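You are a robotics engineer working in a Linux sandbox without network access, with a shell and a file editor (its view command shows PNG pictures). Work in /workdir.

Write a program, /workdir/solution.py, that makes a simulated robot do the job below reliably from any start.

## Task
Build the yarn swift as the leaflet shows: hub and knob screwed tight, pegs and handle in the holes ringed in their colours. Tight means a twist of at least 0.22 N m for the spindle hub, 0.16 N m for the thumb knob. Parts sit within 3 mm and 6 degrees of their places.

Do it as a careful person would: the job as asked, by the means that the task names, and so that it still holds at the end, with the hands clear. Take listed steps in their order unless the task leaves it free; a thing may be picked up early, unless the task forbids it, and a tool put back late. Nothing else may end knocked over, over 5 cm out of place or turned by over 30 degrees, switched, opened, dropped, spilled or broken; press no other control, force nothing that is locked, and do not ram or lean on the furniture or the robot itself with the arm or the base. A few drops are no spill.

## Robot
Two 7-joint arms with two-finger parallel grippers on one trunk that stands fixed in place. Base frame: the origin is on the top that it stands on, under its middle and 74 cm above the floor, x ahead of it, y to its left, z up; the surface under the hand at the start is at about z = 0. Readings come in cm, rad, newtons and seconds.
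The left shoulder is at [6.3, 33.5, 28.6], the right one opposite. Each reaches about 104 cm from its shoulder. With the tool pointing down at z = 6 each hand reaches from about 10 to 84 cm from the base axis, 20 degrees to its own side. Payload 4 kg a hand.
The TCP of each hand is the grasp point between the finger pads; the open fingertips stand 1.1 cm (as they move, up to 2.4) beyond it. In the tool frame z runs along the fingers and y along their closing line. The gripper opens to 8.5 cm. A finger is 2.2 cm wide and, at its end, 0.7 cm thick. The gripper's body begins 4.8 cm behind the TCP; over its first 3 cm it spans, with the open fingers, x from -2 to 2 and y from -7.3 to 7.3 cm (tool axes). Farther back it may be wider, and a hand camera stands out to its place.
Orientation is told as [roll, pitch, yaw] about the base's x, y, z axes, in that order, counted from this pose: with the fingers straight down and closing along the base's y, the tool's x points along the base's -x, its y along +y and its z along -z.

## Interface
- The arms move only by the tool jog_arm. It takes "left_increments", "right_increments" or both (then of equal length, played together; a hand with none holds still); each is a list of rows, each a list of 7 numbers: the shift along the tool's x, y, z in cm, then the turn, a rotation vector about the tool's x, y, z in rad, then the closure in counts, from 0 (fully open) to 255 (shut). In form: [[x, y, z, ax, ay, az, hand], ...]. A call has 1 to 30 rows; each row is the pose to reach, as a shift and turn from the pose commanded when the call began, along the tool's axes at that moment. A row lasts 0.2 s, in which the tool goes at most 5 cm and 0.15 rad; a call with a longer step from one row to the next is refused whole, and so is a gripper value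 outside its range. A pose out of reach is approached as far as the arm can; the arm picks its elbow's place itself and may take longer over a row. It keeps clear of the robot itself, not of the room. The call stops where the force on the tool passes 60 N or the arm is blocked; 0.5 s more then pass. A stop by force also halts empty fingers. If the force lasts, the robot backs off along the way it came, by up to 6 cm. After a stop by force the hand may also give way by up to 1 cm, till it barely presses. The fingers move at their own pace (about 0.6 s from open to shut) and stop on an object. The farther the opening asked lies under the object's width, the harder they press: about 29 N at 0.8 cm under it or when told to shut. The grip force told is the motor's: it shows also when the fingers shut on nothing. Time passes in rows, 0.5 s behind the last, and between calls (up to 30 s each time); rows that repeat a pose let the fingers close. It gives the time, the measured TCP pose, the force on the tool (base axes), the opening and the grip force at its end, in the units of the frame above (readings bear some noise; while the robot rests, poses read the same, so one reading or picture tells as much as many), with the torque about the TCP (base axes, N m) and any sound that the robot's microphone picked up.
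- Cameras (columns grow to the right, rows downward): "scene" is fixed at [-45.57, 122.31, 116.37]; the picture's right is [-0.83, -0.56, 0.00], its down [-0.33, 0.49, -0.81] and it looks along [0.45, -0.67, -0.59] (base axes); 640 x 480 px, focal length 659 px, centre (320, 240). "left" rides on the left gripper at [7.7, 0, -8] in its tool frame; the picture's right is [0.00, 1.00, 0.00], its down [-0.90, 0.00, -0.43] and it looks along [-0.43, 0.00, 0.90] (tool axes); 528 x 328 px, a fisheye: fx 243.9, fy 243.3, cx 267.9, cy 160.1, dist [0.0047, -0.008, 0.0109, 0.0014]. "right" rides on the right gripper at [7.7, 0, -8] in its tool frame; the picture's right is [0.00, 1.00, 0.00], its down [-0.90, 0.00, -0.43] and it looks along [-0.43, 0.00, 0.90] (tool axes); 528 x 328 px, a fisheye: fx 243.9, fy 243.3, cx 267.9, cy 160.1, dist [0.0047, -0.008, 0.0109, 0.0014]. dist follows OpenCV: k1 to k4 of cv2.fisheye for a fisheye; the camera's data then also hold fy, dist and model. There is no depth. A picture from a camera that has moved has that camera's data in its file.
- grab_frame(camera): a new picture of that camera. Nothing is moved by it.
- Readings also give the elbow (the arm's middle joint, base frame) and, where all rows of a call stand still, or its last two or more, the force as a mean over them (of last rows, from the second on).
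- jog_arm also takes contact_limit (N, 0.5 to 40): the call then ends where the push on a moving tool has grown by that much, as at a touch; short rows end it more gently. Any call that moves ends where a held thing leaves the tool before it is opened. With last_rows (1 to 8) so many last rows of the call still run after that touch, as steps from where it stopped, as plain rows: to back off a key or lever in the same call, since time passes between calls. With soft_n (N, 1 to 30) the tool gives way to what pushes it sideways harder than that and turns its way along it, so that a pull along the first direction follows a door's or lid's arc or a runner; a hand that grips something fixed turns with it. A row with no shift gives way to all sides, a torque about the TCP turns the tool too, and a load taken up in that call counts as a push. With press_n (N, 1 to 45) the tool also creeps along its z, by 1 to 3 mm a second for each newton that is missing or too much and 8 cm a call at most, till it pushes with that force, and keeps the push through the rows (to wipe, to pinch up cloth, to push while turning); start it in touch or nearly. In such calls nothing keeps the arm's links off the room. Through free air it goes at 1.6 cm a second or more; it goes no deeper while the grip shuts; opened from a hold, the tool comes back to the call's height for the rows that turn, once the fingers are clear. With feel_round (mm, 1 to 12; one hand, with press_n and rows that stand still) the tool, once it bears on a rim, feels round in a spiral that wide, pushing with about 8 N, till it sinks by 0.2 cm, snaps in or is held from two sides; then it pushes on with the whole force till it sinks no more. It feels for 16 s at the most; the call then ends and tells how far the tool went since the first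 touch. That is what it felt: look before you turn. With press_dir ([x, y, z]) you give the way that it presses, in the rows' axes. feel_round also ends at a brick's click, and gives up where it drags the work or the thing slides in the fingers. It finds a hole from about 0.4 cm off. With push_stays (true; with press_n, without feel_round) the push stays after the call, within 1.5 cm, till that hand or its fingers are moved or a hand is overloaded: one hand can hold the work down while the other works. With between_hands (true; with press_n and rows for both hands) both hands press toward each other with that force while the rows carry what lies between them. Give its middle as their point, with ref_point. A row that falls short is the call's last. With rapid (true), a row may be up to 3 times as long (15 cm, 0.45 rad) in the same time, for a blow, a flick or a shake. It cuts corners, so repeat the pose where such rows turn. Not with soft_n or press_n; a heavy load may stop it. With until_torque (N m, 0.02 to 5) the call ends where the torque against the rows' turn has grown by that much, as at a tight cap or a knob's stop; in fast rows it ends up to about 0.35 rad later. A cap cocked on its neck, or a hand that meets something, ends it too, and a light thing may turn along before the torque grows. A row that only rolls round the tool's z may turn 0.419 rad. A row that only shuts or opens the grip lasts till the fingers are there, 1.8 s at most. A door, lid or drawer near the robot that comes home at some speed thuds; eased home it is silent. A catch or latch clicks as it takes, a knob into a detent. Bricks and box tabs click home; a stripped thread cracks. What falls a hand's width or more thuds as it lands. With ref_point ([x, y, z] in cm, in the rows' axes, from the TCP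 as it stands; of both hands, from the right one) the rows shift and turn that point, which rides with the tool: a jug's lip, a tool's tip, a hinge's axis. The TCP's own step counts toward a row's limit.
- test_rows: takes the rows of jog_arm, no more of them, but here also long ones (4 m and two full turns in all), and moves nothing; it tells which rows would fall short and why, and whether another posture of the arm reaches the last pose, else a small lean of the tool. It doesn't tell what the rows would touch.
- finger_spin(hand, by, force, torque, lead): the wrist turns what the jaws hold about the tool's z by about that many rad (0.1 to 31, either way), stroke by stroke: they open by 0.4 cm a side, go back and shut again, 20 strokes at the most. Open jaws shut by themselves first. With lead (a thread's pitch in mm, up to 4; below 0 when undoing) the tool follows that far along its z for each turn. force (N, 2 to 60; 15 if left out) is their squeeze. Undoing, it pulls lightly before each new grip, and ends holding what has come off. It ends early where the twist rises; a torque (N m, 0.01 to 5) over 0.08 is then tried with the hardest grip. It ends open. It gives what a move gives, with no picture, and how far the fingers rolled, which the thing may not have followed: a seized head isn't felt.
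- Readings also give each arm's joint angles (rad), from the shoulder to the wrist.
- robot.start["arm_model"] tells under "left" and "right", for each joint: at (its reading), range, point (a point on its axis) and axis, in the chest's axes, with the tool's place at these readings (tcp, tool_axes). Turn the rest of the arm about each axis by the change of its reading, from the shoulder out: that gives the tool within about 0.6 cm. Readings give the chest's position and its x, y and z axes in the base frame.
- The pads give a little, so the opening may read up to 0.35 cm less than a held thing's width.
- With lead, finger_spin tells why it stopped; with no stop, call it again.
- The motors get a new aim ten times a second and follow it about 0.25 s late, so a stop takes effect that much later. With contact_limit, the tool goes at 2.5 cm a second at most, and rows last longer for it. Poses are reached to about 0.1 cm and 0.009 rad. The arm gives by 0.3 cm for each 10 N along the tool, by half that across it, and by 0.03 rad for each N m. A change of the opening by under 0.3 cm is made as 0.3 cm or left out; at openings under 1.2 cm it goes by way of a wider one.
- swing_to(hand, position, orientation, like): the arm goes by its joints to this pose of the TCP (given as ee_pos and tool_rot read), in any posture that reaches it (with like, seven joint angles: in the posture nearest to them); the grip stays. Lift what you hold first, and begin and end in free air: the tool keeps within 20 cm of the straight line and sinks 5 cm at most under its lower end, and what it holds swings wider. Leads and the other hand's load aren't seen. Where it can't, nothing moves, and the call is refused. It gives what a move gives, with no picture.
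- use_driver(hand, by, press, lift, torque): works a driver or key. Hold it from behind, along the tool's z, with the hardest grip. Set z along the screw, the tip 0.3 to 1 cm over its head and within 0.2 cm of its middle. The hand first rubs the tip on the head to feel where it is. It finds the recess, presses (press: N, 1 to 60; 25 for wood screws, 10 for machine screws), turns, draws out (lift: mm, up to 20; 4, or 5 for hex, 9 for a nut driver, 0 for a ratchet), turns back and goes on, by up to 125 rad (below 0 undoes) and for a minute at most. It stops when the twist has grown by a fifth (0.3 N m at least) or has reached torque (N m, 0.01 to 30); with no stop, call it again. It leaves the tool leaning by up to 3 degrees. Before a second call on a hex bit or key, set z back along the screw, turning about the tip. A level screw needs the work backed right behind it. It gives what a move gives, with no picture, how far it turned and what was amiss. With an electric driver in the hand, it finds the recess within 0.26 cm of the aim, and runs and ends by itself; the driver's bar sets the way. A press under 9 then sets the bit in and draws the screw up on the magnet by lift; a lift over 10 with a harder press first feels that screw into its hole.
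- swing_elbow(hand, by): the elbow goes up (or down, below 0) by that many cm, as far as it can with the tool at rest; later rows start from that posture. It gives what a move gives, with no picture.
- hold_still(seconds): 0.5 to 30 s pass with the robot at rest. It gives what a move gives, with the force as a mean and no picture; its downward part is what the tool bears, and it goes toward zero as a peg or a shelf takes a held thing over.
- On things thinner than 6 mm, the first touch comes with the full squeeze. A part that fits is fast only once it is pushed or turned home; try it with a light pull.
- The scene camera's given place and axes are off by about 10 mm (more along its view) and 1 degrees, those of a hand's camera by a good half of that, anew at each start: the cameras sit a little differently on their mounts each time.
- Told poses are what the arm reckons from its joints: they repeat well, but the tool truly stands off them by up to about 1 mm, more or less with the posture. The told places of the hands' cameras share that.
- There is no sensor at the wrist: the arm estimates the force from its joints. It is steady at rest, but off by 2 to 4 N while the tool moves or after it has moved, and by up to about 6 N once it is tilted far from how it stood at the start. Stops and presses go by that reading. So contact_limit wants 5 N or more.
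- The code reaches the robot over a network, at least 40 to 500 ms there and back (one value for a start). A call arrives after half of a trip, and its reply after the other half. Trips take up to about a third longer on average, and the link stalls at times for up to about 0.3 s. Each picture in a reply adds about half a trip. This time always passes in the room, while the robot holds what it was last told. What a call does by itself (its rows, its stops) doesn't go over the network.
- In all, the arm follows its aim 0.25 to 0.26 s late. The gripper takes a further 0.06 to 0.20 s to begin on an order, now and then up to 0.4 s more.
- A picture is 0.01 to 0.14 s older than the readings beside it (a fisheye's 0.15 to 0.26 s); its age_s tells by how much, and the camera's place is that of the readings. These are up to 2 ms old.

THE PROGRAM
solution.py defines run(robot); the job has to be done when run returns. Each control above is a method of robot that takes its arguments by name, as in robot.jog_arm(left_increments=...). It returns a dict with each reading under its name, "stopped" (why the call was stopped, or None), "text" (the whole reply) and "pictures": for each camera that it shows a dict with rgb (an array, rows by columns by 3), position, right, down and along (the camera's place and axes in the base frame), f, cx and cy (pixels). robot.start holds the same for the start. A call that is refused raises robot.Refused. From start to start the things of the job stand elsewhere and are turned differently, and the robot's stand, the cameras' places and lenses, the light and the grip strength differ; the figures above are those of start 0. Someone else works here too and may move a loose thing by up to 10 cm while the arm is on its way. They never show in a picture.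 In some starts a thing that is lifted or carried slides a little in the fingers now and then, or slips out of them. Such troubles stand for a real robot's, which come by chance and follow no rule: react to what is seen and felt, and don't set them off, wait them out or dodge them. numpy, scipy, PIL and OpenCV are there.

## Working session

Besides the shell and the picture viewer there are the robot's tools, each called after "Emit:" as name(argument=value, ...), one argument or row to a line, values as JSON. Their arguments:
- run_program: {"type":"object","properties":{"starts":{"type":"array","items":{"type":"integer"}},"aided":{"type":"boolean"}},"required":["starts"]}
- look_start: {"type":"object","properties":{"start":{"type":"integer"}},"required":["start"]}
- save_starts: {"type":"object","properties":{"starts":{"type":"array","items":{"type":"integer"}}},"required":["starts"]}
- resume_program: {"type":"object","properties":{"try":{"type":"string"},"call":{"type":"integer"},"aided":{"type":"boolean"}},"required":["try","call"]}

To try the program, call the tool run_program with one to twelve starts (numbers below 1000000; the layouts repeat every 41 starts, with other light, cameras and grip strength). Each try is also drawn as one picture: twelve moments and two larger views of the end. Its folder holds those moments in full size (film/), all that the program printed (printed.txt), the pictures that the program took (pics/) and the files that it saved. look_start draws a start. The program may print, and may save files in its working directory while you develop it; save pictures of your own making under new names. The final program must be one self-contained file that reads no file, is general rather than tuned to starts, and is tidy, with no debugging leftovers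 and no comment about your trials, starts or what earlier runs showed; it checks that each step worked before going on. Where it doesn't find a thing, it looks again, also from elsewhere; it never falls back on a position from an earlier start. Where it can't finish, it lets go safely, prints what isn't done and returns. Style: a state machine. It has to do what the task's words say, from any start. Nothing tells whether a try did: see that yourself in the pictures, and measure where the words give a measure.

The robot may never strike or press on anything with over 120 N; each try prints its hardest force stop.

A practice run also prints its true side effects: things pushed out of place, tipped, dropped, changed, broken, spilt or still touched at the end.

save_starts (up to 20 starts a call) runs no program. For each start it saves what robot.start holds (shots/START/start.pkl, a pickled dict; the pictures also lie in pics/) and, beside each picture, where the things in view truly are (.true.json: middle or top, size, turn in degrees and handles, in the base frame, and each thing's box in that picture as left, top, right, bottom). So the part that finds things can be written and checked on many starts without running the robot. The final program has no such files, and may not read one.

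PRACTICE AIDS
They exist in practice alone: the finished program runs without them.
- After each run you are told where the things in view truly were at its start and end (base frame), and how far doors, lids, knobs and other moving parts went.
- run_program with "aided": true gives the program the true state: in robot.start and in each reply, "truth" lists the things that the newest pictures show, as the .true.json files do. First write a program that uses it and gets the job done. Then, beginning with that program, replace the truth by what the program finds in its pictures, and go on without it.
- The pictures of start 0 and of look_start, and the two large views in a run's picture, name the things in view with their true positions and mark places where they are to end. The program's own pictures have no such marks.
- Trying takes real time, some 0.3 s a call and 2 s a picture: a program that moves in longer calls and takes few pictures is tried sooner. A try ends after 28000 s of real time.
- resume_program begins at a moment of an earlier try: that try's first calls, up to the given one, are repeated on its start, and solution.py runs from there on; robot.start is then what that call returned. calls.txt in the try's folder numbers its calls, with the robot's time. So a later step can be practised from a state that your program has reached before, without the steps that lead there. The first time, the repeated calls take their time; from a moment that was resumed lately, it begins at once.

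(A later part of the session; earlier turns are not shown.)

```bash
cd /workdir/src; cat a_head.py b_shapes.py c_vision.py
```

```text
"""Builds the yarn swift.

A state machine (class Builder) surveys the table with the hand cameras, calibrates them, chooses a
building site and then fetches, fits and checks one part after the other in the leaflet's order.
Lengths are in cm, angles in rad, forces in N and torques in N m; poses are 4 x 4 matrices in the base frame.
"""
import enum
import heapq
import itertools
from typing import NamedTuple

import cv2
import numpy as np
from scipy.spatial.transform import Rotation

deg = np.radians
UP = np.array([0.0, 0.0, 1.0])
TOOL_DOWN = np.diag([-1.0, 1.0, -1.0])
np.set_printoptions(precision=2, suppress=True, linewidth=200)  # dev
DEV = {"log": None, "trace": False, "t": 0, "pics": [], "truth": None}  # dev
def note(*a): print(f"{DEV['t']:6.1f}", *[round(float(k), 2) if isinstance(k, (float, np.floating)) else k for k in a], file=DEV["log"], flush=True)  # dev
def trace(*a): DEV["trace"] and note(*a)  # dev


class Trouble(Exception):
    """A step did not go as planned; the state machine looks again and retries."""


# ---------------------------------------------------------------- poses

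def turn(vector):
    return Rotation.from_rotvec(vector).as_matrix()


def rotvec(matrix):
    return Rotation.from_matrix(matrix[:3, :3]).as_rotvec()


def pose(position=(0, 0, 0), rotation=np.eye(3)):
    T = np.eye(4)
    T[:3, :3], T[:3, 3] = rotation, position
    return T


def flat_pose(x, y, z=0.0, yaw=0.0):
    c, s = np.cos(yaw), np.sin(yaw)
    return np.array([[c, -s, 0, x], [s, c, 0, y], [0, 0, 1, z], [0, 0, 0, 1.0]])


def inverse(T):
    return np.linalg.inv(T)


def shifted(T, offset):
    return pose(T[:3, 3] + offset, T[:3, :3])


def apply(T, points):
    return points @ T[:3, :3].T + T[:3, 3]


def heading(angle):
    return np.array([np.cos(angle), np.sin(angle), 0.0])


def azimuth(vector):
    return np.arctan2(vector[1], vector[0])


def wrap(angle, period=2 * np.pi):
    return (angle + period / 2) % period - period / 2


def norm(vector):
    return np.linalg.norm(vector, axis=-1)


def tool_pose(position, yaw, lean=0.0, bank=0.0):
    """The tool pointing down, its camera looking along yaw; lean > 0 lays the hand over away from its camera."""
    return pose(position, turn(UP * yaw) @ turn([bank, lean, 0]) @ TOOL_DOWN)


def tool_angles(T):
    """Yaw, lean and bank of a tool pose: the inverse of tool_pose."""
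    M = T[:3, :3] @ TOOL_DOWN
    axis = np.cross(M[2], UP)
    swing = axis * np.arctan2(norm(axis), M[2, 2]) / max(norm(axis), 1e-9)
    return azimuth((M @ turn(-swing))[:, 0]), swing[1], swing[0]

def truth(*parts):  # dev
    out = []  # dev
    for part in parts if DEV["truth"] else ():  # dev
        c = [t for t in DEV["truth"] if t["name"] == part.name]  # dev
        if c and part.pose is not None:  # dev
            m = apply(part.pose, SHAPES[part.name].middle); t = min(c, key=lambda t: norm(m - t["centre"]))  # dev
            yaw = "" if part.shape.is_turned else f"y{np.degrees(wrap(part.yaw - deg(t['yaw']), np.pi / 2)):.1f}"  # dev
            out.append(f"[{part.name.split()[0]} {m - t['centre']} {yaw} tilt {np.degrees(np.arccos(np.clip(part.pose[2, 2], -1, 1))):.1f}/{t['tilt']}]")  # dev
    return " ".join(out)  # dev

# ---------------------------------------------------------------- shapes

BLUE, BROWN, TAN, YELLOW, GREEN, TEAL, RED, GREY, DARK, MINT, STEEL, HIDDEN, NOTHING = range(13)


class Solid:
    """A convex piece of one colour, spanned between two polygons of equal corner count."""

    def __init__(self, bottom, top, colour):
        n = len(bottom)
        self.colour = colour
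        self.corners = np.vstack([bottom, top]).astype(float)
        self.low, self.high = self.corners.min(0), self.corners.max(0)
        self.centre = (self.low + self.high) / 2
        self.radius = norm(self.corners - self.centre).max()
        i, j = np.arange(n), (np.arange(n) + 1) % n
        faces = np.vstack([np.c_[i, j, j + n], [[0, 1, 2], [n, n + 1, n + 2]]])
        a, b, c = (self.corners[faces[:, k]] for k in range(3))
        normals = np.cross(b - a, c - a)
        normals *= (np.sign(np.sum(normals * (a - self.centre), 1)) / norm(normals))[:, None]
        self.normals, self.offsets = normals, np.sum(normals * a, 1)
        self.edges = np.vstack([np.c_[i, j], np.c_[i + n, j + n], np.c_[j, j + n]])
        self.edge_faces = np.vstack([np.c_[i, np.full(n, n)], np.c_[i, np.full(n, n + 1)], np.c_[i, j]])
        self.is_mark = (self.high - self.low).min() < 0.05

    def hit(self, origin, rays):
        """How far along each unit ray the solid begins; inf where the ray misses it."""
        distance = np.full(len(rays), np.inf)
        to_centre = self.centre - origin
        near = np.flatnonzero(to_centre @ to_centre - np.maximum(rays @ to_centre, 0) ** 2 < self.radius ** 2)
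        if len(near):
            slope = rays[near] @ self.normals.T
            t = (self.offsets - self.normals @ origin) / np.where(np.abs(slope) < 1e-9, 1e-9, slope)
            enter = np.where(slope <= -1e-9, t, -np.inf).max(1)
            leave = np.where(slope > -1e-9, t, np.inf).min(1)
            distance[near] = np.where((enter < leave) & (enter > 0), enter, np.inf)
        return distance

    def outline(self, eye, spacing):
        """Points on the silhouette as seen from eye, an angle of spacing apart, with their outward directions."""
        front = self.normals @ eye > self.offsets
        edges = self.edges[front[self.edge_faces[:, 0]] != front[self.edge_faces[:, 1]]]
        start, along = self.corners[edges[:, 0]], self.corners[edges[:, 1]] - self.corners[edges[:, 0]]
        sight = start + along / 2 - eye
        seen_length = np.cumsum(norm(np.cross(along, sight)) / norm(sight) ** 2)
        if not len(edges):
            return start, along
        steps = np.interp(np.arange(spacing / 2, seen_length[-1], spacing), np.r_[0, seen_length], np.arange(len(edges) + 1))
        index = steps.astype(int)
        points = start[index] + along[index] * (steps - index)[:, None]
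        outward = np.cross(along[index], points - eye)
        return points, outward * (np.sign(np.sum(outward * (points - self.centre), 1)) / norm(outward))[:, None]

    def skin(self, spacing):
        """Points all over the surface, about spacing apart."""
        axes = [np.linspace(a, b, int((b - a) / spacing) + 2) for a, b in zip(self.low, self.high)]
        points = np.stack(np.meshgrid(*axes), -1).reshape(-1, 3)
        height = points @ self.normals.T - self.offsets
        face, outside = height.argmax(1), height.max(1)
        return (points - self.normals[face] * outside[:, None])[np.abs(outside) < 0.55 * spacing]


def box(x, y, z, colour):
    square = [(x[0], y[0]), (x[1], y[0]), (x[1], y[1]), (x[0], y[1])]
    return Solid(np.c_[square, [z[0]] * 4], np.c_[square, [z[1]] * 4], colour)


def turned(profile, colour, x=0.0, sides=24):
    """The solids of a turned shape, given as (height, radius) pairs, about an upright axis through x."""
    angles = (np.arange(sides) + 0.5) * 2 * np.pi / sides
    rims = [np.c_[x + r * np.cos(angles), r * np.sin(angles), np.full(sides, z)] for z, r in profile]
    return [Solid(a, b, colour) for a, b in zip(rims, rims[1:]) if b[0, 2] != a[0, 2]]


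def mark(x, z, radius, colour, layer=1):
    """A painted disc, or the mouth of a hole, on a level face; a negative layer puts it on an underside."""
    return turned([(z, radius), (z + 0.004 * layer, radius)], colour, x)


def notched_bar(length, width, height, notch_up, colour):
    y, gap = (-width / 2, width / 2), width / 2 + 0.05
    web = (0, height / 2) if notch_up else (height / 2, height)
    return [box((-length / 2, -gap), y, (0, height), colour), box((gap, length / 2), y, (0, height), colour),
            box((-gap, gap), y, web, colour)]


def swift_arm(notch_up, colour):
    solids = notched_bar(40, 3, ARM_HEIGHT, notch_up, colour) + mark(0, 1.1 if notch_up else ARM_HEIGHT, 0.41, DARK)
    solids += mark(0, 0 if notch_up else 1.1, 0.41, DARK, -1)
    for side in (-1, 1):
        solids += mark(side * PEG_HOLE, ARM_HEIGHT, 1.17, GREEN) + mark(side * PEG_HOLE, ARM_HEIGHT, 0.6, colour, 2)
        for x in (9.5, PEG_HOLE, 15.5):
            solids += mark(side * x, ARM_HEIGHT, 0.5, DARK, 3)
    return solids


def foot_bar(notch_up):
    pads = [solid for side in (-1, 1) for solid in mark(side * 11.3, 0, 1.25, DARK, -1)]
    return notched_bar(26, 3.6, FOOT_HEIGHT, notch_up, BROWN) + pads


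class Shape:
    """What one kind of thing looks like. Its origin is the middle of its underside; a bar lies along x."""

    def __init__(self, solids, is_turned=False, skin_spacing=0.6):
        self.solids, self.is_turned = solids, is_turned
        self.colour = solids[0].colour
        self.bulk = [solid for solid in solids if not solid.is_mark]
        self.corners = np.vstack([solid.corners for solid in self.bulk])
        self.size = np.ptp(self.corners, axis=0)
        self.middle = self.corners.min(0) + self.size / 2
        self.cloud = np.vstack([solid.skin(skin_spacing) for solid in self.bulk])
        self.boxes = np.array([[solid.low, solid.high] for solid in self.bulk])


FOOT_HEIGHT, HUB_HEIGHT, RING_HEIGHT, ARM_HEIGHT = 2.7, 3.0, 0.8, 2.2
STUD_TOP, SPINDLE_LENGTH, TENON, PITCH = 4.1, 8.0, 1.3, 0.125
PEG_HOLE, HANDLE_HOLE, BLOCK_HOLES, BLOCK_HEIGHT = 12.5, 18.5, (-9.0, -4.5, 0.0, 4.5, 9.0), 2.4
PEG_PROFILE = np.array([(0, 0.45), (TENON, 0.45), (TENON, 0.7), (8.2, 0.7), (8.6, 0.9), (9.1, 0.9), (9.4, 0.5)])

SHAPES = {
    "studded foot bar": Shape(foot_bar(True) + turned([(1.35, 0.38), (STUD_TOP, 0.38)], STEEL)),
    "cross foot bar": Shape(foot_bar(False) + mark(0, FOOT_HEIGHT, 0.43, DARK) + mark(0, 1.35, 0.43, DARK, -1)),
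    "lower arm": Shape(swift_arm(True, TAN)),
    "upper arm": Shape(swift_arm(False, YELLOW) + mark(HANDLE_HOLE, ARM_HEIGHT, 1.17, RED)
                       + mark(HANDLE_HOLE, ARM_HEIGHT, 0.6, YELLOW, 2) + mark(HANDLE_HOLE, ARM_HEIGHT, 0.5, DARK, 3)),
    "spindle hub": Shape(turned([(0, 1.79), (HUB_HEIGHT, 1.79)], TAN) + mark(0, 0, 0.43, DARK, -1)
                         + turned([(HUB_HEIGHT, 0.37), (SPINDLE_LENGTH, 0.37)], STEEL), True),
    "bearing ring": Shape(turned([(0, 1.55), (RING_HEIGHT, 1.55)], GREY) + mark(0, RING_HEIGHT, 0.42, DARK)
                          + mark(0, 0, 0.42, DARK, -1), True),
    "thumb knob": Shape(turned([(0, 1.84), (1.8, 1.84), (2.3, 1.4)], TEAL, sides=8) + mark(0, 0, 0.43, DARK, -1), True),
    "skein peg": Shape(turned(PEG_PROFILE, GREEN), True),
    "winding handle": Shape(turned([(0, 0.45), (TENON, 0.45), (TENON, 0.7), (2.5, 0.85), (3.7, 1.1), (4.8, 0.95), (5.3, 0.5)], RED), True),
    "peg block": Shape([box((-11.2, 11.2), (-2.2, 2.2), (0, BLOCK_HEIGHT), BROWN)]
                       + [solid for x in BLOCK_HOLES for solid in mark(x, BLOCK_HEIGHT, 0.5, DARK)]),
    "leaflet": Shape([Solid([(-9.65, -21, 0), (9.65, -21, 0), (9.65, 21, 0), (-9.65, 21, 0)],
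                            [(3.2, -21, 26.5), (4.0, -21, 26.5), (4.0, 21, 26.5), (3.2, 21, 26.5)], GREY)], skin_spacing=1.5),
    "arm base": Shape(turned([(0, 4.7), (22, 4.7), (24, 5.6), (36, 5.6)], GREY, sides=16), True, skin_spacing=1.5),
    "trunk": Shape(turned([(0, 5.2), (8, 5.2)], GREY, sides=16) + [box((-14, 4.5), (-4.5, 4.5), (7.5, 10.5), DARK),
                                                                   box((-14, 2), (-3, 3), (10.5, 40), DARK)], skin_spacing=1.5),
}


def filled_block(holes):
    """The peg block and the pegs that stand in it, as one shape."""
    pegs = [solid for x in holes for solid in turned(PEG_PROFILE + (BLOCK_HEIGHT - TENON, 0), GREEN, x, sides=12)]
    return Shape(SHAPES["peg block"].solids + pegs, skin_spacing=1.5)


def fingertip(opening):
    """How far the fingertips stand beyond the TCP."""
    return np.interp(opening, [1.7, 3.25, 4.4, 5.9, 7.3, 8.5], [2.41, 2.34, 2.19, 1.9, 1.55, 1.12])


def gripper_boxes(opening):
    """The gripper, its camera and the wrist as boxes (low and high corner) in the tool frame."""
    half, tip = opening / 2, fingertip(opening)
    finger = [[(-1.1, half, tip - 0.8), (1.1, half + 0.75, tip)],
              [(-1.1, half, tip - 4.0), (1.1, half + 1.4, tip - 0.6)],
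              [(-1.9, half - 0.2, tip - 6.0), (1.9, half + 3.0, tip - 3.9)],
              [(-1.9, half / 2, -6.5), (1.9, min(7.3, half + 4.7), tip - 5.5)]]
    mirrored = [[(x0, -y1, z0), (x1, -y0, z1)] for (x0, y0, z0), (x1, y1, z1) in finger]
    body = [[(-2.0, -7.3, -10.0), (2.0, 7.3, -4.8)], [(-3.8, -4.3, -16.0), (3.8, 4.3, -7.8)],
            [(3.0, -2.2, -13.0), (10.0, 2.2, -7.4)], [(-4.7, -4.9, -36.0), (9.0, 4.9, -14.0)]]
    return np.array(finger + mirrored + body)


def finger_solids(opening):
    """What the hand's own camera sees of the gripper, in the tool frame."""
    def level(side, x, inner, outer, z):
        return [(-x, side * inner, z), (x, side * inner, z), (x, side * outer, z), (-x, side * outer, z)]

    half, tip = opening / 2, fingertip(opening)
    pieces = [((1.13, half - 0.03, half + 0.9, tip), (1.13, half - 0.03, half + 1.5, tip - 3.9)),
              ((1.95, half - 0.05, half + 1.3, tip - 4.1), (1.95, 0.4 + half / 5, 2.2 + half / 4, -7.2)),
              ((1.3, half + 0.5, half + 2.9, tip - 4.0), (1.3, 3.0, 7.0, -7.0))]
    return [box((-1.6, 1.6), (-3.0, 3.0), (-7.0, -4.8), HIDDEN)] + [
        Solid(level(side, *low), level(side, *high), HIDDEN) for side in (-1, 1) for low, high in pieces]


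def cast(eye, rays, bodies):
    """Distance, colour and solid (as its id) of what each unit ray meets first; bodies are (solids, pose) pairs."""
    distance, colour, which = np.full(len(rays), np.inf), np.full(len(rays), NOTHING), np.zeros(len(rays), np.int64)
    for solids, T in bodies:
        origin, local_rays = (eye - T[:3, 3]) @ T[:3, :3], rays @ T[:3, :3]
        for solid in solids:
            t = solid.hit(origin, local_rays)
            nearer = t < distance
            distance[nearer], colour[nearer], which[nearer] = t[nearer], solid.colour, id(solid)
    return distance, colour, which


# ---------------------------------------------------------------- pictures

# Each colour's tint (log red/green, log blue/green) runs from a washed-out to a full one, and its log brightness
# lies in a range; all are counted from the table top's.
PALETTE = {
    BLUE: ((-0.02, 0.02), (0.01, -0.01), (-1.1, 0.4)),
    GREY: ((0.085, -0.07), (0.14, -0.14), (-0.7, 1.0)),
    DARK: ((0.06, -0.03), (0.16, -0.12), (-9.0, -0.95)),
    MINT: ((0.02, -0.17), (0.04, -0.24), (-0.2, 1.0)),
    BROWN: ((0.24, -0.14), (0.43, -0.37), (-9.0, -0.35)),
    TAN: ((0.25, -0.31), (0.35, -0.49), (-1.1, 0.4)),
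    YELLOW: ((0.215, -0.53), (0.28, -0.9), (-1.5, 0.4)),
    GREEN: ((-0.2, -0.32), (-0.6, -0.68), (-9.0, -0.3)),
    TEAL: ((-0.35, -0.05), (-1.0, -0.02), (-9.0, -0.3)),
    RED: ((0.6, -0.03), (1.3, -0.15), (-9.0, -0.3)),
}

# LOOKS_LIKE[colour, label]: how well that label in a picture suits a surface of that colour.
LOOKS_LIKE = np.eye(NOTHING + 1)
LOOKS_LIKE[STEEL, [GREY, DARK]] = 1.0
LOOKS_LIKE[BROWN, DARK] = 0.8


def sample(image, pixels, interpolation=cv2.INTER_LINEAR, outside=0):
    """The image's values at a two-dimensional array of pixels."""
    return cv2.remap(image, pixels.astype(np.float32), None, interpolation, borderValue=outside)


class View:
    """One picture of a hand camera, with each pixel labelled by its colour."""

    def __init__(self, picture, hand):
        self.hand = hand
        self.told_camera = camera_pose(picture)
        self.tool = self.told_camera @ inverse(hand.told_mount)
        self.focal = np.array([picture["f"], picture["fy"]])
        self.centre = np.array([picture["cx"], picture["cy"]])
        self.distortion = np.r_[np.array(picture["dist"])[::-1], 1.0]
        self.rgb = np.asarray(picture["rgb"], np.float32)
        self.fingers = (finger_solids(hand.opening), self.tool)
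        red, green, blue = np.log(cv2.GaussianBlur(self.rgb, (0, 0), 0.8) + 5).transpose(2, 0, 1)
        self.tints = np.dstack([red - green, blue - green, (red + green + blue) / 3])
        rows, columns = np.indices(red.shape)
        self.in_lens = np.hypot(columns - self.centre[0], rows - self.centre[1]) < 258
        self.contrast = cv2.GaussianBlur(np.abs(self.tints[..., 2] - cv2.GaussianBlur(self.tints[..., 2], (0, 0), 2.0)), (0, 0), 1.0)
        self.labels, self.near_green = None, None

    @property
    def camera(self):
        return self.told_camera @ self.hand.correction

    @property
    def eye(self):
        return self.camera[:3, 3]

    def project(self, points, camera=None):
        local = apply(inverse(self.camera if camera is None else camera), points)
        radius = np.maximum(np.hypot(local[..., 0], local[..., 1]), 1e-9)
        angle = np.arctan2(radius, local[..., 2])
        scale = angle * np.polyval(self.distortion, np.minimum(angle, 1.3) ** 2) / radius
        return local[..., :2] * scale[..., None] * self.focal + self.centre

    def table_tints(self):
        """The tints seen in front of the robot, where most of the picture is table top."""
        x, y = np.meshgrid(np.arange(10, 46, 0.5), np.arange(-25, 25, 0.5))
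        pixels = self.project(np.dstack([x, y, 0 * x]))
        seen = sample(self.unhidden([self.fingers]).astype(np.uint8), pixels, cv2.INTER_NEAREST) > 0
        return sample(self.tints, pixels)[seen]

    def label(self):
        """Label the pixels, taking the table top as the measure of colour cast and of brightness."""
        self.tints[..., :2] -= self.hand.table_tint
        clear = self.unhidden([self.fingers])
        brightness = self.tints[..., 2]
        table = (clear & (norm(self.tints[..., :2]) < 0.05)).astype(np.float32)
        usual = np.percentile(brightness[table > 0 if table.sum() > 500 else clear], 60)
        table *= np.abs(brightness - usual) < 0.5
        total, weight = (cv2.blur(cv2.blur(a, (91, 91)), (91, 91)) for a in (table * brightness, table))
        brightness -= (total + 0.05 * usual) / (weight + 0.05)
        distances = []
        for pale, full, levels in PALETTE.values():
            (da, db), a, b = np.subtract(full, pale).tolist(), self.tints[..., 0] - pale[0], self.tints[..., 1] - pale[1]
            share = np.clip((a * da + b * db) / (da * da + db * db), 0, 1)
            distances.append((a - share * da) ** 2 + (b - share * db) ** 2 + (0.2 * (brightness - np.clip(brightness, *levels))) ** 2)
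        self.labels = np.where(clear, np.array(list(PALETTE))[np.argmin(distances, 0)], HIDDEN).astype(np.uint8)
        self.near_green = cv2.dilate((self.labels == GREEN).astype(np.uint8), np.ones((7, 7), np.uint8))
        return self

    def unhidden(self, bodies):
        """The pixels that none of the bodies covers."""
        covered = np.zeros(self.in_lens.shape, np.uint8)
        for solids, T in bodies:
            eye = apply(inverse(T), self.eye)
            for solid in solids:
                pixels = self.project(apply(T, solid.outline(eye, 0.01)[0]))
                if len(pixels) > 2 and not solid.is_mark:
                    around = pixels - pixels.mean(0)
                    cv2.fillPoly(covered, [pixels[np.argsort(np.arctan2(*around.T))].round().astype(np.int32)], 1)
        return self.in_lens & (cv2.dilate(covered, np.ones((3, 3), np.uint8)) == 0)

    def labels_at(self, pixels):
        return sample(self.labels, pixels, cv2.INTER_NEAREST, HIDDEN)

    def meets(self, points, bodies):
        """Colour and solid of what the sight lines through the points meet first."""
        rays = points - self.eye
        return cast(self.eye, rays / norm(rays)[:, None], bodies + [self.fingers])


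def camera_pose(picture):
    axes = np.array([picture["right"], picture["down"], picture["along"]], float).T
    return pose(picture["position"], Rotation.from_matrix(axes).as_matrix())


def table_tint(views):
    """The tint of the table top in one camera's pictures: the densest cluster among the bluer tints."""
    tints = np.vstack([view.table_tints() for view in views])[:, :2]
    blueness = tints[:, 1] - tints[:, 0]
    tint = np.median(tints[blueness >= np.median(blueness)], 0)
    for _ in range(5):
        tint = tints[norm(tints - tint) < 0.05].mean(0)
    return tint


# ---------------------------------------------------------------- fitting shapes to pictures

class Outline:
    """The visible outline of one part in one view, and where the picture shows it."""

    def __init__(self, view, part, others, reach):
        self.view, self.part = view, part
        self.points = np.zeros((0, 3))
        self.normals = self.found = self.facing = self.sought = np.zeros((0, 2))
        points, outward, colours = self.visible(others)
        if not len(points):
            return
        pixels = view.project(points)
        normals = view.project(points + 0.01 * outward) - pixels
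        scale = norm(normals) / 0.01
        normals /= norm(normals)[:, None]
        offset, valid, in_sight = self.search(pixels, normals, colours, np.maximum(reach * scale, 2.5))
        self.points = apply(inverse(part.pose), points[valid])
        self.facing, self.sought = outward[valid, :2], outward[in_sight | valid, :2]
        self.normals, self.found = normals[valid], (pixels + offset[:, None] * normals)[valid]

    def visible(self, others):
        """Outline points that nothing covers and that have another colour beyond them."""
        view, part = self.view, self.part
        eye = apply(inverse(part.pose), view.eye)
        pieces = [(solid, *solid.outline(eye, 0.008 if solid.radius < 2 else 0.016)) for solid in part.shape.solids
                  if solid.radius / norm(solid.centre - eye) > 0.016]
        if not pieces:
            return (), (), ()
        points = apply(part.pose, np.vstack([p for _, p, _ in pieces]))
        outward = np.vstack([o for _, _, o in pieces]) @ part.pose[:3, :3].T
        colours, solids = (np.concatenate([np.full(len(p), f(solid)) for solid, p, _ in pieces]) for f in (lambda s: s.colour, id))
        keep = view.labels_at(view.project(points)[None])[0] != HIDDEN if len(points) else np.zeros(0, bool)
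        points, outward, colours, solids = points[keep], outward[keep], colours[keep], solids[keep]
        pixel = outward * norm(points - view.eye)[:, None] / view.focal[0]
        probes = np.vstack([points + k * pixel for k in (-2, -0.3, 0.7, 2.5)])
        distance, seen, met = (a.reshape(4, -1) for a in view.meets(probes, [part.body] + [other.body for other in others]))
        keep = ((met[1] == solids) & (seen[0] == colours) & (seen[2] != colours) & (seen[3] == seen[2]) & (seen[2] != HIDDEN)
                & (distance[2] > distance[1] - 0.3))
        is_spot = np.isin(solids, [id(solid) for solid, _, _ in pieces if solid.is_mark and solid.colour != part.shape.colour])
        return points[keep], outward[keep], np.where(is_spot, DARK, colours)[keep]

    def search(self, pixels, normals, colours, reach):
        """Along each normal: the offset at which the colour ends, first by the labels, then to a part of a pixel."""
        view = self.view
        span = np.ceil(min(reach.max(), 40)) + 3
        steps = np.arange(-span, span + 1)
        line = pixels[:, None] + steps[:, None] * normals[:, None]
        labels = view.labels_at(line)
        inside = np.where((colours == DARK)[:, None], -sample(view.tints, line)[..., 2] / 0.4, LOOKS_LIKE[colours[:, None], labels])
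        step = sum(inside[:, 2 - k:-3 - k] - inside[:, 3 + k:inside.shape[1] - 2 + k] for k in range(3)) / 3
        middle = steps[2:-3] + 0.5
        step = np.minimum(step, 1.5) * (np.abs(middle) <= reach[:, None]) * (labels[:, 5:] != HIDDEN) * (labels[:, :-5] != HIDDEN)
        best = (step * (1 - 0.3 * np.abs(middle) / reach[:, None])).argmax(1)
        valid = step[np.arange(len(best)), best] > 0.5
        in_sight = (labels[:, int(span) - 3:int(span) + 4] != HIDDEN).all(1)
        offset = middle[best]
        fine = np.arange(-3.5, 3.6, 0.5)
        along = np.c_[-normals[:, 1], normals[:, 0]]
        for _ in range(2):
            line = pixels[:, None] + (offset[:, None] + fine)[..., None] * normals[:, None]
            profile = sum(sample(view.rgb, line + k * along[:, None]) for k in (-1, 0, 1))
            inner, outer = profile[:, :3].mean(1), profile[:, -3:].mean(1)
            contrast = outer - inner
            hue = outer - inner * (np.sum(outer * inner, 1) / (np.sum(inner * inner, 1) + 1))[:, None]
            contrast = np.where((norm(hue) > 0.25 * norm(contrast))[:, None], hue, contrast)
            slope = np.maximum(np.diff(np.sum(profile * contrast[:, None], 2), axis=1), 0) ** 2 + 1e-9
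            slope *= np.exp(-(fine[1:] - 0.25) ** 2 / 12)
            offset = offset + np.sum(slope * (fine[1:] - 0.25), 1) / slope.sum(1)
        return offset, valid, in_sight

    def errors(self, part_pose, camera):
        """The distances, in pixels, between the projected outline and the one in the picture."""
        return np.sum((self.view.project(apply(part_pose, self.points), camera) - self.found) * self.normals, 1)

    def matched(self):
        """Which way the outline faces, seen from above, at each point that the picture bears out."""
        tolerance = np.maximum(1.5, 0.09 * self.view.focal[0] / norm(apply(self.part.pose, self.points) - self.view.eye))
        return self.facing[np.abs(self.errors(self.part.pose, self.view.camera)) < tolerance]


def motion(values):
    return pose(values[:3], turn(values[3:]))


def adjust(outlines_at, groups, reaches):
    """Least squares on outlines, searched within each of the reaches in turn.

    A group is (things, frame, spread): parts that move as one about the frame, or one hand whose camera is corrected;
    spread is how far each of the six shifts and turns is expected to go, 0 for not at all. Returns the last outlines.
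    """
    spread = np.array([s for _, _, s in groups], float)
    free = np.argwhere(spread > 0)
    total = np.zeros_like(spread)
    for reach in reaches:
        outlines = outlines_at(reach)
        used = [outline for outline in outlines if len(outline.points)]
        for softness in (2.0, 1.0, 0.5) if used else ():
            errors = [outline.errors(outline.part.pose, outline.view.camera) for outline in used]
            slopes = np.zeros((len(free), sum(map(len, errors))))
            for row, (g, k) in zip(slopes, free):
                things, frame, _ = groups[g]
                nudge, start = motion(np.eye(6)[k] * 1e-4), 0
                for outline, error in zip(used, errors):
                    if outline.part in things:
                        moved = outline.errors(frame @ nudge @ inverse(frame) @ outline.part.pose, outline.view.camera)
                    else:
                        moved = outline.errors(outline.part.pose, outline.view.camera @ nudge) if outline.view.hand in things else error
                    row[start:start + len(error)] = (moved - error) / 1e-4
                    start += len(error)
            errors = np.concatenate(errors)
            weights = 0.3 / (1 + (errors / (softness * max(1.0, np.median(np.abs(errors)) * 2))) ** 2)
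            stiffness = spread[spread > 0] ** -2.0
            step = np.zeros_like(spread)
            step[spread > 0] = -np.linalg.solve(slopes * weights @ slopes.T + np.diag(stiffness),
                                                slopes * weights @ errors + stiffness * total[spread > 0])
            total += step
            for (things, frame, _), values in zip(groups, step):
                for thing in things:
                    if frame is None:
                        thing.correction = thing.correction @ motion(values)
                    else:
                        thing.pose = frame @ motion(values) @ inverse(frame) @ thing.pose
    return outlines


class Part:
    """One thing on the table; pose is None while its place isn't known."""

    def __init__(self, name, T=None):
        self.name, self.shape, self.pose = name, SHAPES[name], T
        self.last_seen = None  # where to look first while it is lost
        self.step = None  # the step that built it in
        self.hole = None  # where it stands in the peg block

    def lose(self):
        self.last_seen, self.pose, self.hole = self.middle, None, None

    @property
    def has_fallen(self):
        """Whether it has been lost before, and so may lie any way up."""
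        return self.last_seen is not None

    @property
    def body(self):
        return self.shape.solids, self.pose

    @property
    def middle(self):
        return apply(self.pose, self.shape.middle)

    @property
    def cloud(self):
        return apply(self.pose, self.shape.cloud)

    @property
    def yaw(self):
        return azimuth(self.pose[:, 0])

    @property
    def upright(self):
        return self.pose[2, 2] > 0.95
```

```bash
cd /workdir/src; cat d_find.py
```

```text
# ---------------------------------------------------------------- finding things

TABLE_HALF = np.array([42.5, 62.5])
ON_TABLE = (3, 3, 0, 0, 0, 0.3)
ASKEW = (1.5, 1.5, 1.5, 0.15, 0.15, 0.15)
MOUNT_SPREAD = (0.6, 0.6, 0.6, 0.012, 0.012, 0.012)


def fit_groups(parts, views, others, groups, reaches):
    """Adjust the groups to the parts' outlines; returns the share then matched, in all and in the worst direction, as a mean."""
    def outlines_at(reach):
        return [Outline(view, part, [other for other in everything if other is not part], reach) for view in views for part in parts]

    everything = parts + [other for other in others if other not in parts]
    outlines = adjust(outlines_at, groups, reaches)
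    sought = np.vstack([np.zeros((0, 2))] + [outline.sought for outline in outlines])
    matched = np.vstack([np.zeros((0, 2))] + [outline.matched() for outline in outlines])
    share, prior = len(matched) / max(20, len(sought)), 4 * np.eye(2)
    return (share + np.linalg.eigvals(np.linalg.solve(sought.T @ sought + prior, matched.T @ matched + share * prior)).real.min()) / 2


def fit(part, views, others, spread=ON_TABLE, reaches=(1.0, 0.4), frame=None):
    """Move the part onto its outline, about its middle unless a frame is given."""
    return fit_groups([part], views, others, [([part], pose(part.middle) if frame is None else frame, spread)], reaches)


def calibrate(parts, views, others, reaches):
    """Correct the mounts of the cameras together with the places of the parts that they see."""
    hands = {view.hand.side: view.hand for view in views}.values()
    groups = [([part], pose(part.middle), ON_TABLE) for part in parts] + [([hand], None, MOUNT_SPREAD) for hand in hands]
    return fit_groups(parts, views, others, groups, reaches)


def likeness(part, views, others):
    """How well the pictures bear out the part at its pose, from 0 to 1, and how much of it is in sight, in views."""
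    hits, counts, whole = np.zeros(3), np.zeros(3), 1e-9
    bodies = [part.body] + [other.body for other in others if other is not part]
    for view in views:
        eye = apply(inverse(part.pose), view.eye)
        inner, outer = [], []
        for solid in part.shape.solids:
            size = solid.radius / norm(solid.centre - eye)
            points, outward = solid.outline(eye, min(size / 2, 0.02))
            if size > 0.006:
                inner += [points + (solid.centre - points) * 0.6 - 0.15 * outward * (solid.radius > 2)]
                outer += [points + outward * np.maximum(0.5, 0.015 * norm(points - eye))[:, None]] * (not solid.is_mark)
        if not outer:
            continue
        inner, outer = (apply(part.pose, np.vstack(points)) for points in (inner, outer))
        points = np.vstack([inner, outer])
        pixels = view.project(points)[None]
        labels, brightness = view.labels_at(pixels)[0], sample(view.tints, pixels)[0, :, 2]
        _, colours, solids = view.meets(points, bodies)
        is_inner = np.arange(len(points)) < len(inner)
        own = np.isin(solids, [id(solid) for solid in part.shape.solids]) & is_inner
        seen = (labels != HIDDEN) & (colours != HIDDEN)
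        body = seen & own & (colours == part.shape.colour)
        if part.shape.colour == BROWN:
            body &= sample(view.near_green, pixels, cv2.INTER_NEAREST)[0] == 0
        if not body.any():
            continue
        around, detail = seen & ~is_inner & (colours != part.shape.colour), seen & own & (colours != part.shape.colour)
        same = labels == part.shape.colour
        shows_detail = np.where(colours == STEEL, (labels == GREY) | ~same & (sample(view.contrast, pixels)[0] > 0.03),
                                (labels == colours) | (brightness < np.median(brightness[body]) - 0.25))
        weight = body.sum() ** -0.5 / norm(part.middle - view.eye) ** 2
        hits += weight * np.array([(body & same).sum(), (around & ~same).sum(), (detail & shows_detail).sum()])
        counts += weight * np.array([body.sum(), around.sum(), detail.sum()])
        whole += (seen & own).sum() / len(inner)
    body, around, detail = np.where(counts > 0, hits / np.maximum(counts, 1e-12), (0, 1, 0.5))
    return body * around * (0.7 + 0.3 * detail), whole


def agreement(part, poses, views, others):
    """For each pose, the share of sight lines, the same ones for all, along which the pictures show the colour due."""
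    targets = np.vstack([apply(T, part.shape.cloud[k::len(poses)]) for k, T in enumerate(poses)])
    targets = np.vstack([targets] + [apply(T, solid.corners[::6] * 0.7 + solid.centre * 0.3) for T in poses
                                     for solid in part.shape.solids if solid.colour != part.shape.colour])
    hits, total = np.zeros(len(poses)), 1e-9
    for view in views:
        labels = view.labels_at(view.project(targets)[None])[0]
        points, labels = targets[labels != HIDDEN], labels[labels != HIDDEN]
        behind, backdrop, _ = view.meets(points, [other.body for other in others if other is not part])
        weight = norm(points - view.eye) ** -2.0
        for k, T in enumerate(poses):
            distance, colours, _ = view.meets(points, [(part.shape.solids, T)])
            colours = np.where(distance < behind, colours, backdrop)
            right = np.where(np.isin(colours, (NOTHING, STEEL)), labels != part.shape.colour, labels == colours)
            hits[k] += weight @ right
        total += weight.sum()
    return hits / total


def resting(shape, rotation, x, y):
    """The pose in which the shape, turned so, rests on the table with its middle over the point."""
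    T = pose((0, 0, 0), rotation)
    return shifted(T, np.r_[(x, y) - apply(T, shape.middle)[:2], -apply(T, shape.corners)[:, 2].min()])


def levelled(part):
    """The part's rotation after the least turn that lays it on a face, or a turned part on its side."""
    up = part.pose[2, :3]
    face = part.pose[:3, :3] @ max((up * (0, 0, 1), up * (part.shape.is_turned, 1, 0)), key=norm)
    axis = np.cross(face, UP)
    return turn(axis / max(norm(axis), 1e-9) * np.arctan2(norm(axis), face[2])) @ part.pose[:3, :3]


def settle(part, views, others):
    """Make out how a part that has fallen lies: which of its sides is up, and whether it leans on something."""
    others = [other for other in others if other is not part and is_near(other, part)]
    shape, found, middle, poses = part.shape, part.pose, part.middle, []
    if shape.is_turned:
        if abs(found[2, 2]) < 0.7:
            rotations = [levelled(part), turn(UP * np.pi) @ levelled(part)]
        else:
            rotations = [levelled(part)] + [levelled(part) @ turn([np.pi, 0, 0])] * (shape.colour == TEAL)
    else:
        rotations = [levelled(part) @ turn(UP * flip) @ turn([roll, 0, 0])
                     for flip in (0, np.pi)[:1 + (shape.colour == YELLOW)] for roll in np.arange(4) * np.pi / 2]
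    for rotation in rotations:
        part.pose = resting(shape, rotation, *middle[:2])
        fit(part, views, others, reaches=(1.2, 0.4))
        poses.append(part.pose)
    for rotation in rotations if others or shape.colour in (RED, BROWN) else ():
        part.pose = pose(middle - rotation @ shape.middle, found[:3, :3] @ levelled(Part(part.name, found)).T @ rotation)
        fit(part, views, others, ASKEW, (2.0, 1.0, 0.4))
        poses += [part.pose] * bool(part.cloud[:, 2].min() > -0.4)
    scores = agreement(part, poses, views, others)
    note("   settle", part.name, scores.round(3).tolist())  # dev
    scores[len(rotations):] -= 0.02
    part.pose = poses[scores.argmax()]


def is_near(a, b):
    return norm(a.cloud[::7, None] - b.cloud[::7]).min() < 6


def stances(shape):
    """The ways in which a shape can rest on the table, the usual ones first; what is long lies along x."""
    if shape.is_turned:
        turns = [(0, 0, 0), (0, np.pi / 2, 0)] + [(np.pi, 0, 0)] * (shape.colour == TEAL)
    else:
        turns = [(0, 0, 0)] + [(np.pi / 2, 0, 0), (np.pi, 0, 0)] * int(shape.size[1] < 4)
    poses = [pose(-turn(t) @ shape.middle, turn(t)) for t in turns]
    return [shifted(T, -UP * apply(T, shape.corners)[:, 2].min()) for T in poses]


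class TableMap:
    """A grid over the table on which the pictures are laid, seen from above."""

    def __init__(self, low=(-20, -95), high=(95, 95), cell=0.5):
        self.cell = cell
        x, y = np.meshgrid(*(np.arange(a, b, cell) for a, b in zip(low, high)), indexing="ij")
        self.points = np.dstack([x, y, 0 * x])

    def tally(self, views, height, colours, hidden_by=()):
        """For each cell at that height: the weights of the views that show one of the colours there, and of all that see it."""
        points = self.points + UP * height
        showing, seeing = np.zeros((2, *points.shape[:2]), np.float32)
        for view in views:
            labels = np.where(view.unhidden(hidden_by), view.labels, HIDDEN).astype(np.uint8) if hidden_by else view.labels
            labels = sample(labels, view.project(points), cv2.INTER_NEAREST, HIDDEN)
            weight = (np.abs(view.eye[2] - height) / norm(points - view.eye)) ** 2
            showing += weight * np.isin(labels, colours)
            seeing += weight * (labels != HIDDEN)
        return showing, seeing

    def match(self, evidence, patches, yaws, count, apart):
        """The best places (score, x, y, yaw) for a pattern of weighted rectangles (weight, x range, y range)."""
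        size = int(max(np.hypot(np.abs(x).max(), np.abs(y).max()) for _, x, y in patches) / self.cell) + 1
        offsets = np.dstack(np.mgrid[-size:size + 1, -size:size + 1]) * self.cell
        best, best_yaw = np.full(evidence.shape, -np.inf), np.zeros(evidence.shape)
        for yaw in yaws:
            u, v = offsets @ heading(yaw)[:2], offsets @ heading(yaw + np.pi / 2)[:2]
            masks = [(weight, (x[0] <= u) & (u <= x[1]) & (y[0] <= v) & (v <= y[1])) for weight, x, y in patches]
            kernel = sum(weight * mask / max(1, mask.sum()) for weight, mask in masks)
            score = cv2.filter2D(evidence, -1, kernel.astype(np.float32), borderType=cv2.BORDER_CONSTANT)
            best_yaw[score > best] = yaw
            best = np.maximum(best, score)
        places = []
        for _ in range(count):
            cell = np.unravel_index(best.argmax(), best.shape)
            places.append((best[cell], *self.points[cell][:2], best_yaw[cell]))
            away = (self.points - self.points[cell]) @ turn(UP * best_yaw[cell])
            best[norm(away[..., :2] / apart) < 1] = -np.inf
        return places


def proposals(part, views, others, grid, stance):
    """Poses in that stance at which the pictures show a patch of the part's colour and size."""
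    shape = part.shape
    corners = apply(stance, np.vstack([solid.corners for solid in shape.bulk if solid.colour == shape.colour]))
    low, high = corners.min(0), corners.max(0)
    half, middle = (high - low)[:2] / 2, (high + low) / 2
    is_round = shape.is_turned and abs(stance[2, 2]) > 0.9
    showing, seeing = grid.tally(views, middle[2], [shape.colour] + [GREEN] * (shape.colour == BROWN), [other.body for other in others])
    evidence = showing / (seeing + 0.05)
    patches = [(weight, (-x, x), (-y, y)) for weight, (x, y) in ((1.6, half * (0.85 if is_round else 1)), (-1.6, half + 1.2))]
    yaws = [0.0] if is_round else np.arange(0, np.pi, min(0.4, 1.2 / half.max()))
    places = grid.match(evidence, patches, yaws, 5 if is_round or half.max() > 2 else 2, np.maximum(2.5, half))
    flips = [0] if is_round else deg(np.arange(0, 360, 15)) if half.max() < 2 else [0, np.pi]
    slides = (0, -1.5) if shape is SHAPES["upper arm"] else (0,)
    return [flat_pose(x, y, 0, yaw + flip) @ shifted(stance, -middle * (1, 1, 0) - (slide, 0, 0))
            for score, x, y, yaw in places if score > max(0.1, 0.4 * places[0][0]) for flip in flips for slide in slides]


def find(part, views, others, allowed, least, rests=None, spread=ON_TABLE):
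    """Search the views for the part in any of its rests; its pose is left at None unless it scores at least so much."""
    others, grid = [other for other in others if other is not part], TableMap()
    best = (least, None)
    for stance in rests or stances(part.shape):
        ranked = []
        for part.pose in proposals(part, views, others, grid, stance):
            if allowed(part):
                ranked.append((likeness(part, views, others)[0], part.pose))
        for _, part.pose in sorted(ranked, key=lambda entry: -entry[0])[:3]:
            near = [other for other in others if norm(other.middle - part.middle) < 10 + (other.shape.size.max() + part.shape.size.max()) / 2]
            matched = fit(part, views, near, spread, (1.0, 0.4) if spread is ON_TABLE else (2.5, 1.0, 0.4))
            score, sight = likeness(part, views, near)
            score = (2 * score + min(matched, score + 0.2)) / 3
            trace('   ', part.name, stance[2, 2].round(), part.middle, np.degrees(part.yaw).round(), round(score, 2), round(matched, 2), round(sight, 1))  # dev
            if score > best[0] and sight > 0.3 and part.cloud[:, 2].min() > -0.5:
                best = (score, part.pose)
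        if best[0] > 0.82 and best[1] is not None:
            break
        best = (best[0] + 0.02, best[1])
    part.pose = best[1]
    return best[0] if part.pose is not None else 0.0


def find_table(views):
    """The pose of the table top, its x pointing at the wall behind it."""
    grid = TableMap((-50, -110), (110, 110), 1.0)
    showing, seeing = grid.tally(views, 0, [BLUE])
    patches = [(weight, (-x, x), (-y, y)) for weight, (x, y) in ((1, TABLE_HALF), (-1, TABLE_HALF + 8))]
    _, x, y, yaw = grid.match((showing - 0.4 * seeing) / (seeing + 0.05), patches, deg(np.arange(-75, 76, 1.5)), 1, 1)[0]
    return flat_pose(x, y, 0, yaw)


def find_leaflet(views, ahead):
    """The leaflet's pose: where a piece as wide as it is cut out of the table top, its front towards the robot."""
    grid = TableMap((25, -70), (95, 70))
    showing, seeing = grid.tally(views, 0, [BLUE])
    blue = np.minimum(2 * showing / (seeing + 0.02), 1)
    patches = [(-2, (-9.65, -7), (-21, 21)), (-1, (-9.65, 0), (-21, -18)), (-1, (-9.65, 0), (18, 21)), (-1, (-9.65, 5), (-21, 21)),
               (1, (-12.5, -9.65), (-21, 21)), (0.5, (-9.65, -3), (21, 24)), (0.5, (-9.65, -3), (-24, -21))]
    score, x, y, yaw = grid.match(blue, patches, ahead + deg(np.arange(-40, 41, 1.5)), 1, 1)[0]
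    return flat_pose(x, y, 0, yaw) if score > 0.6 else None
```

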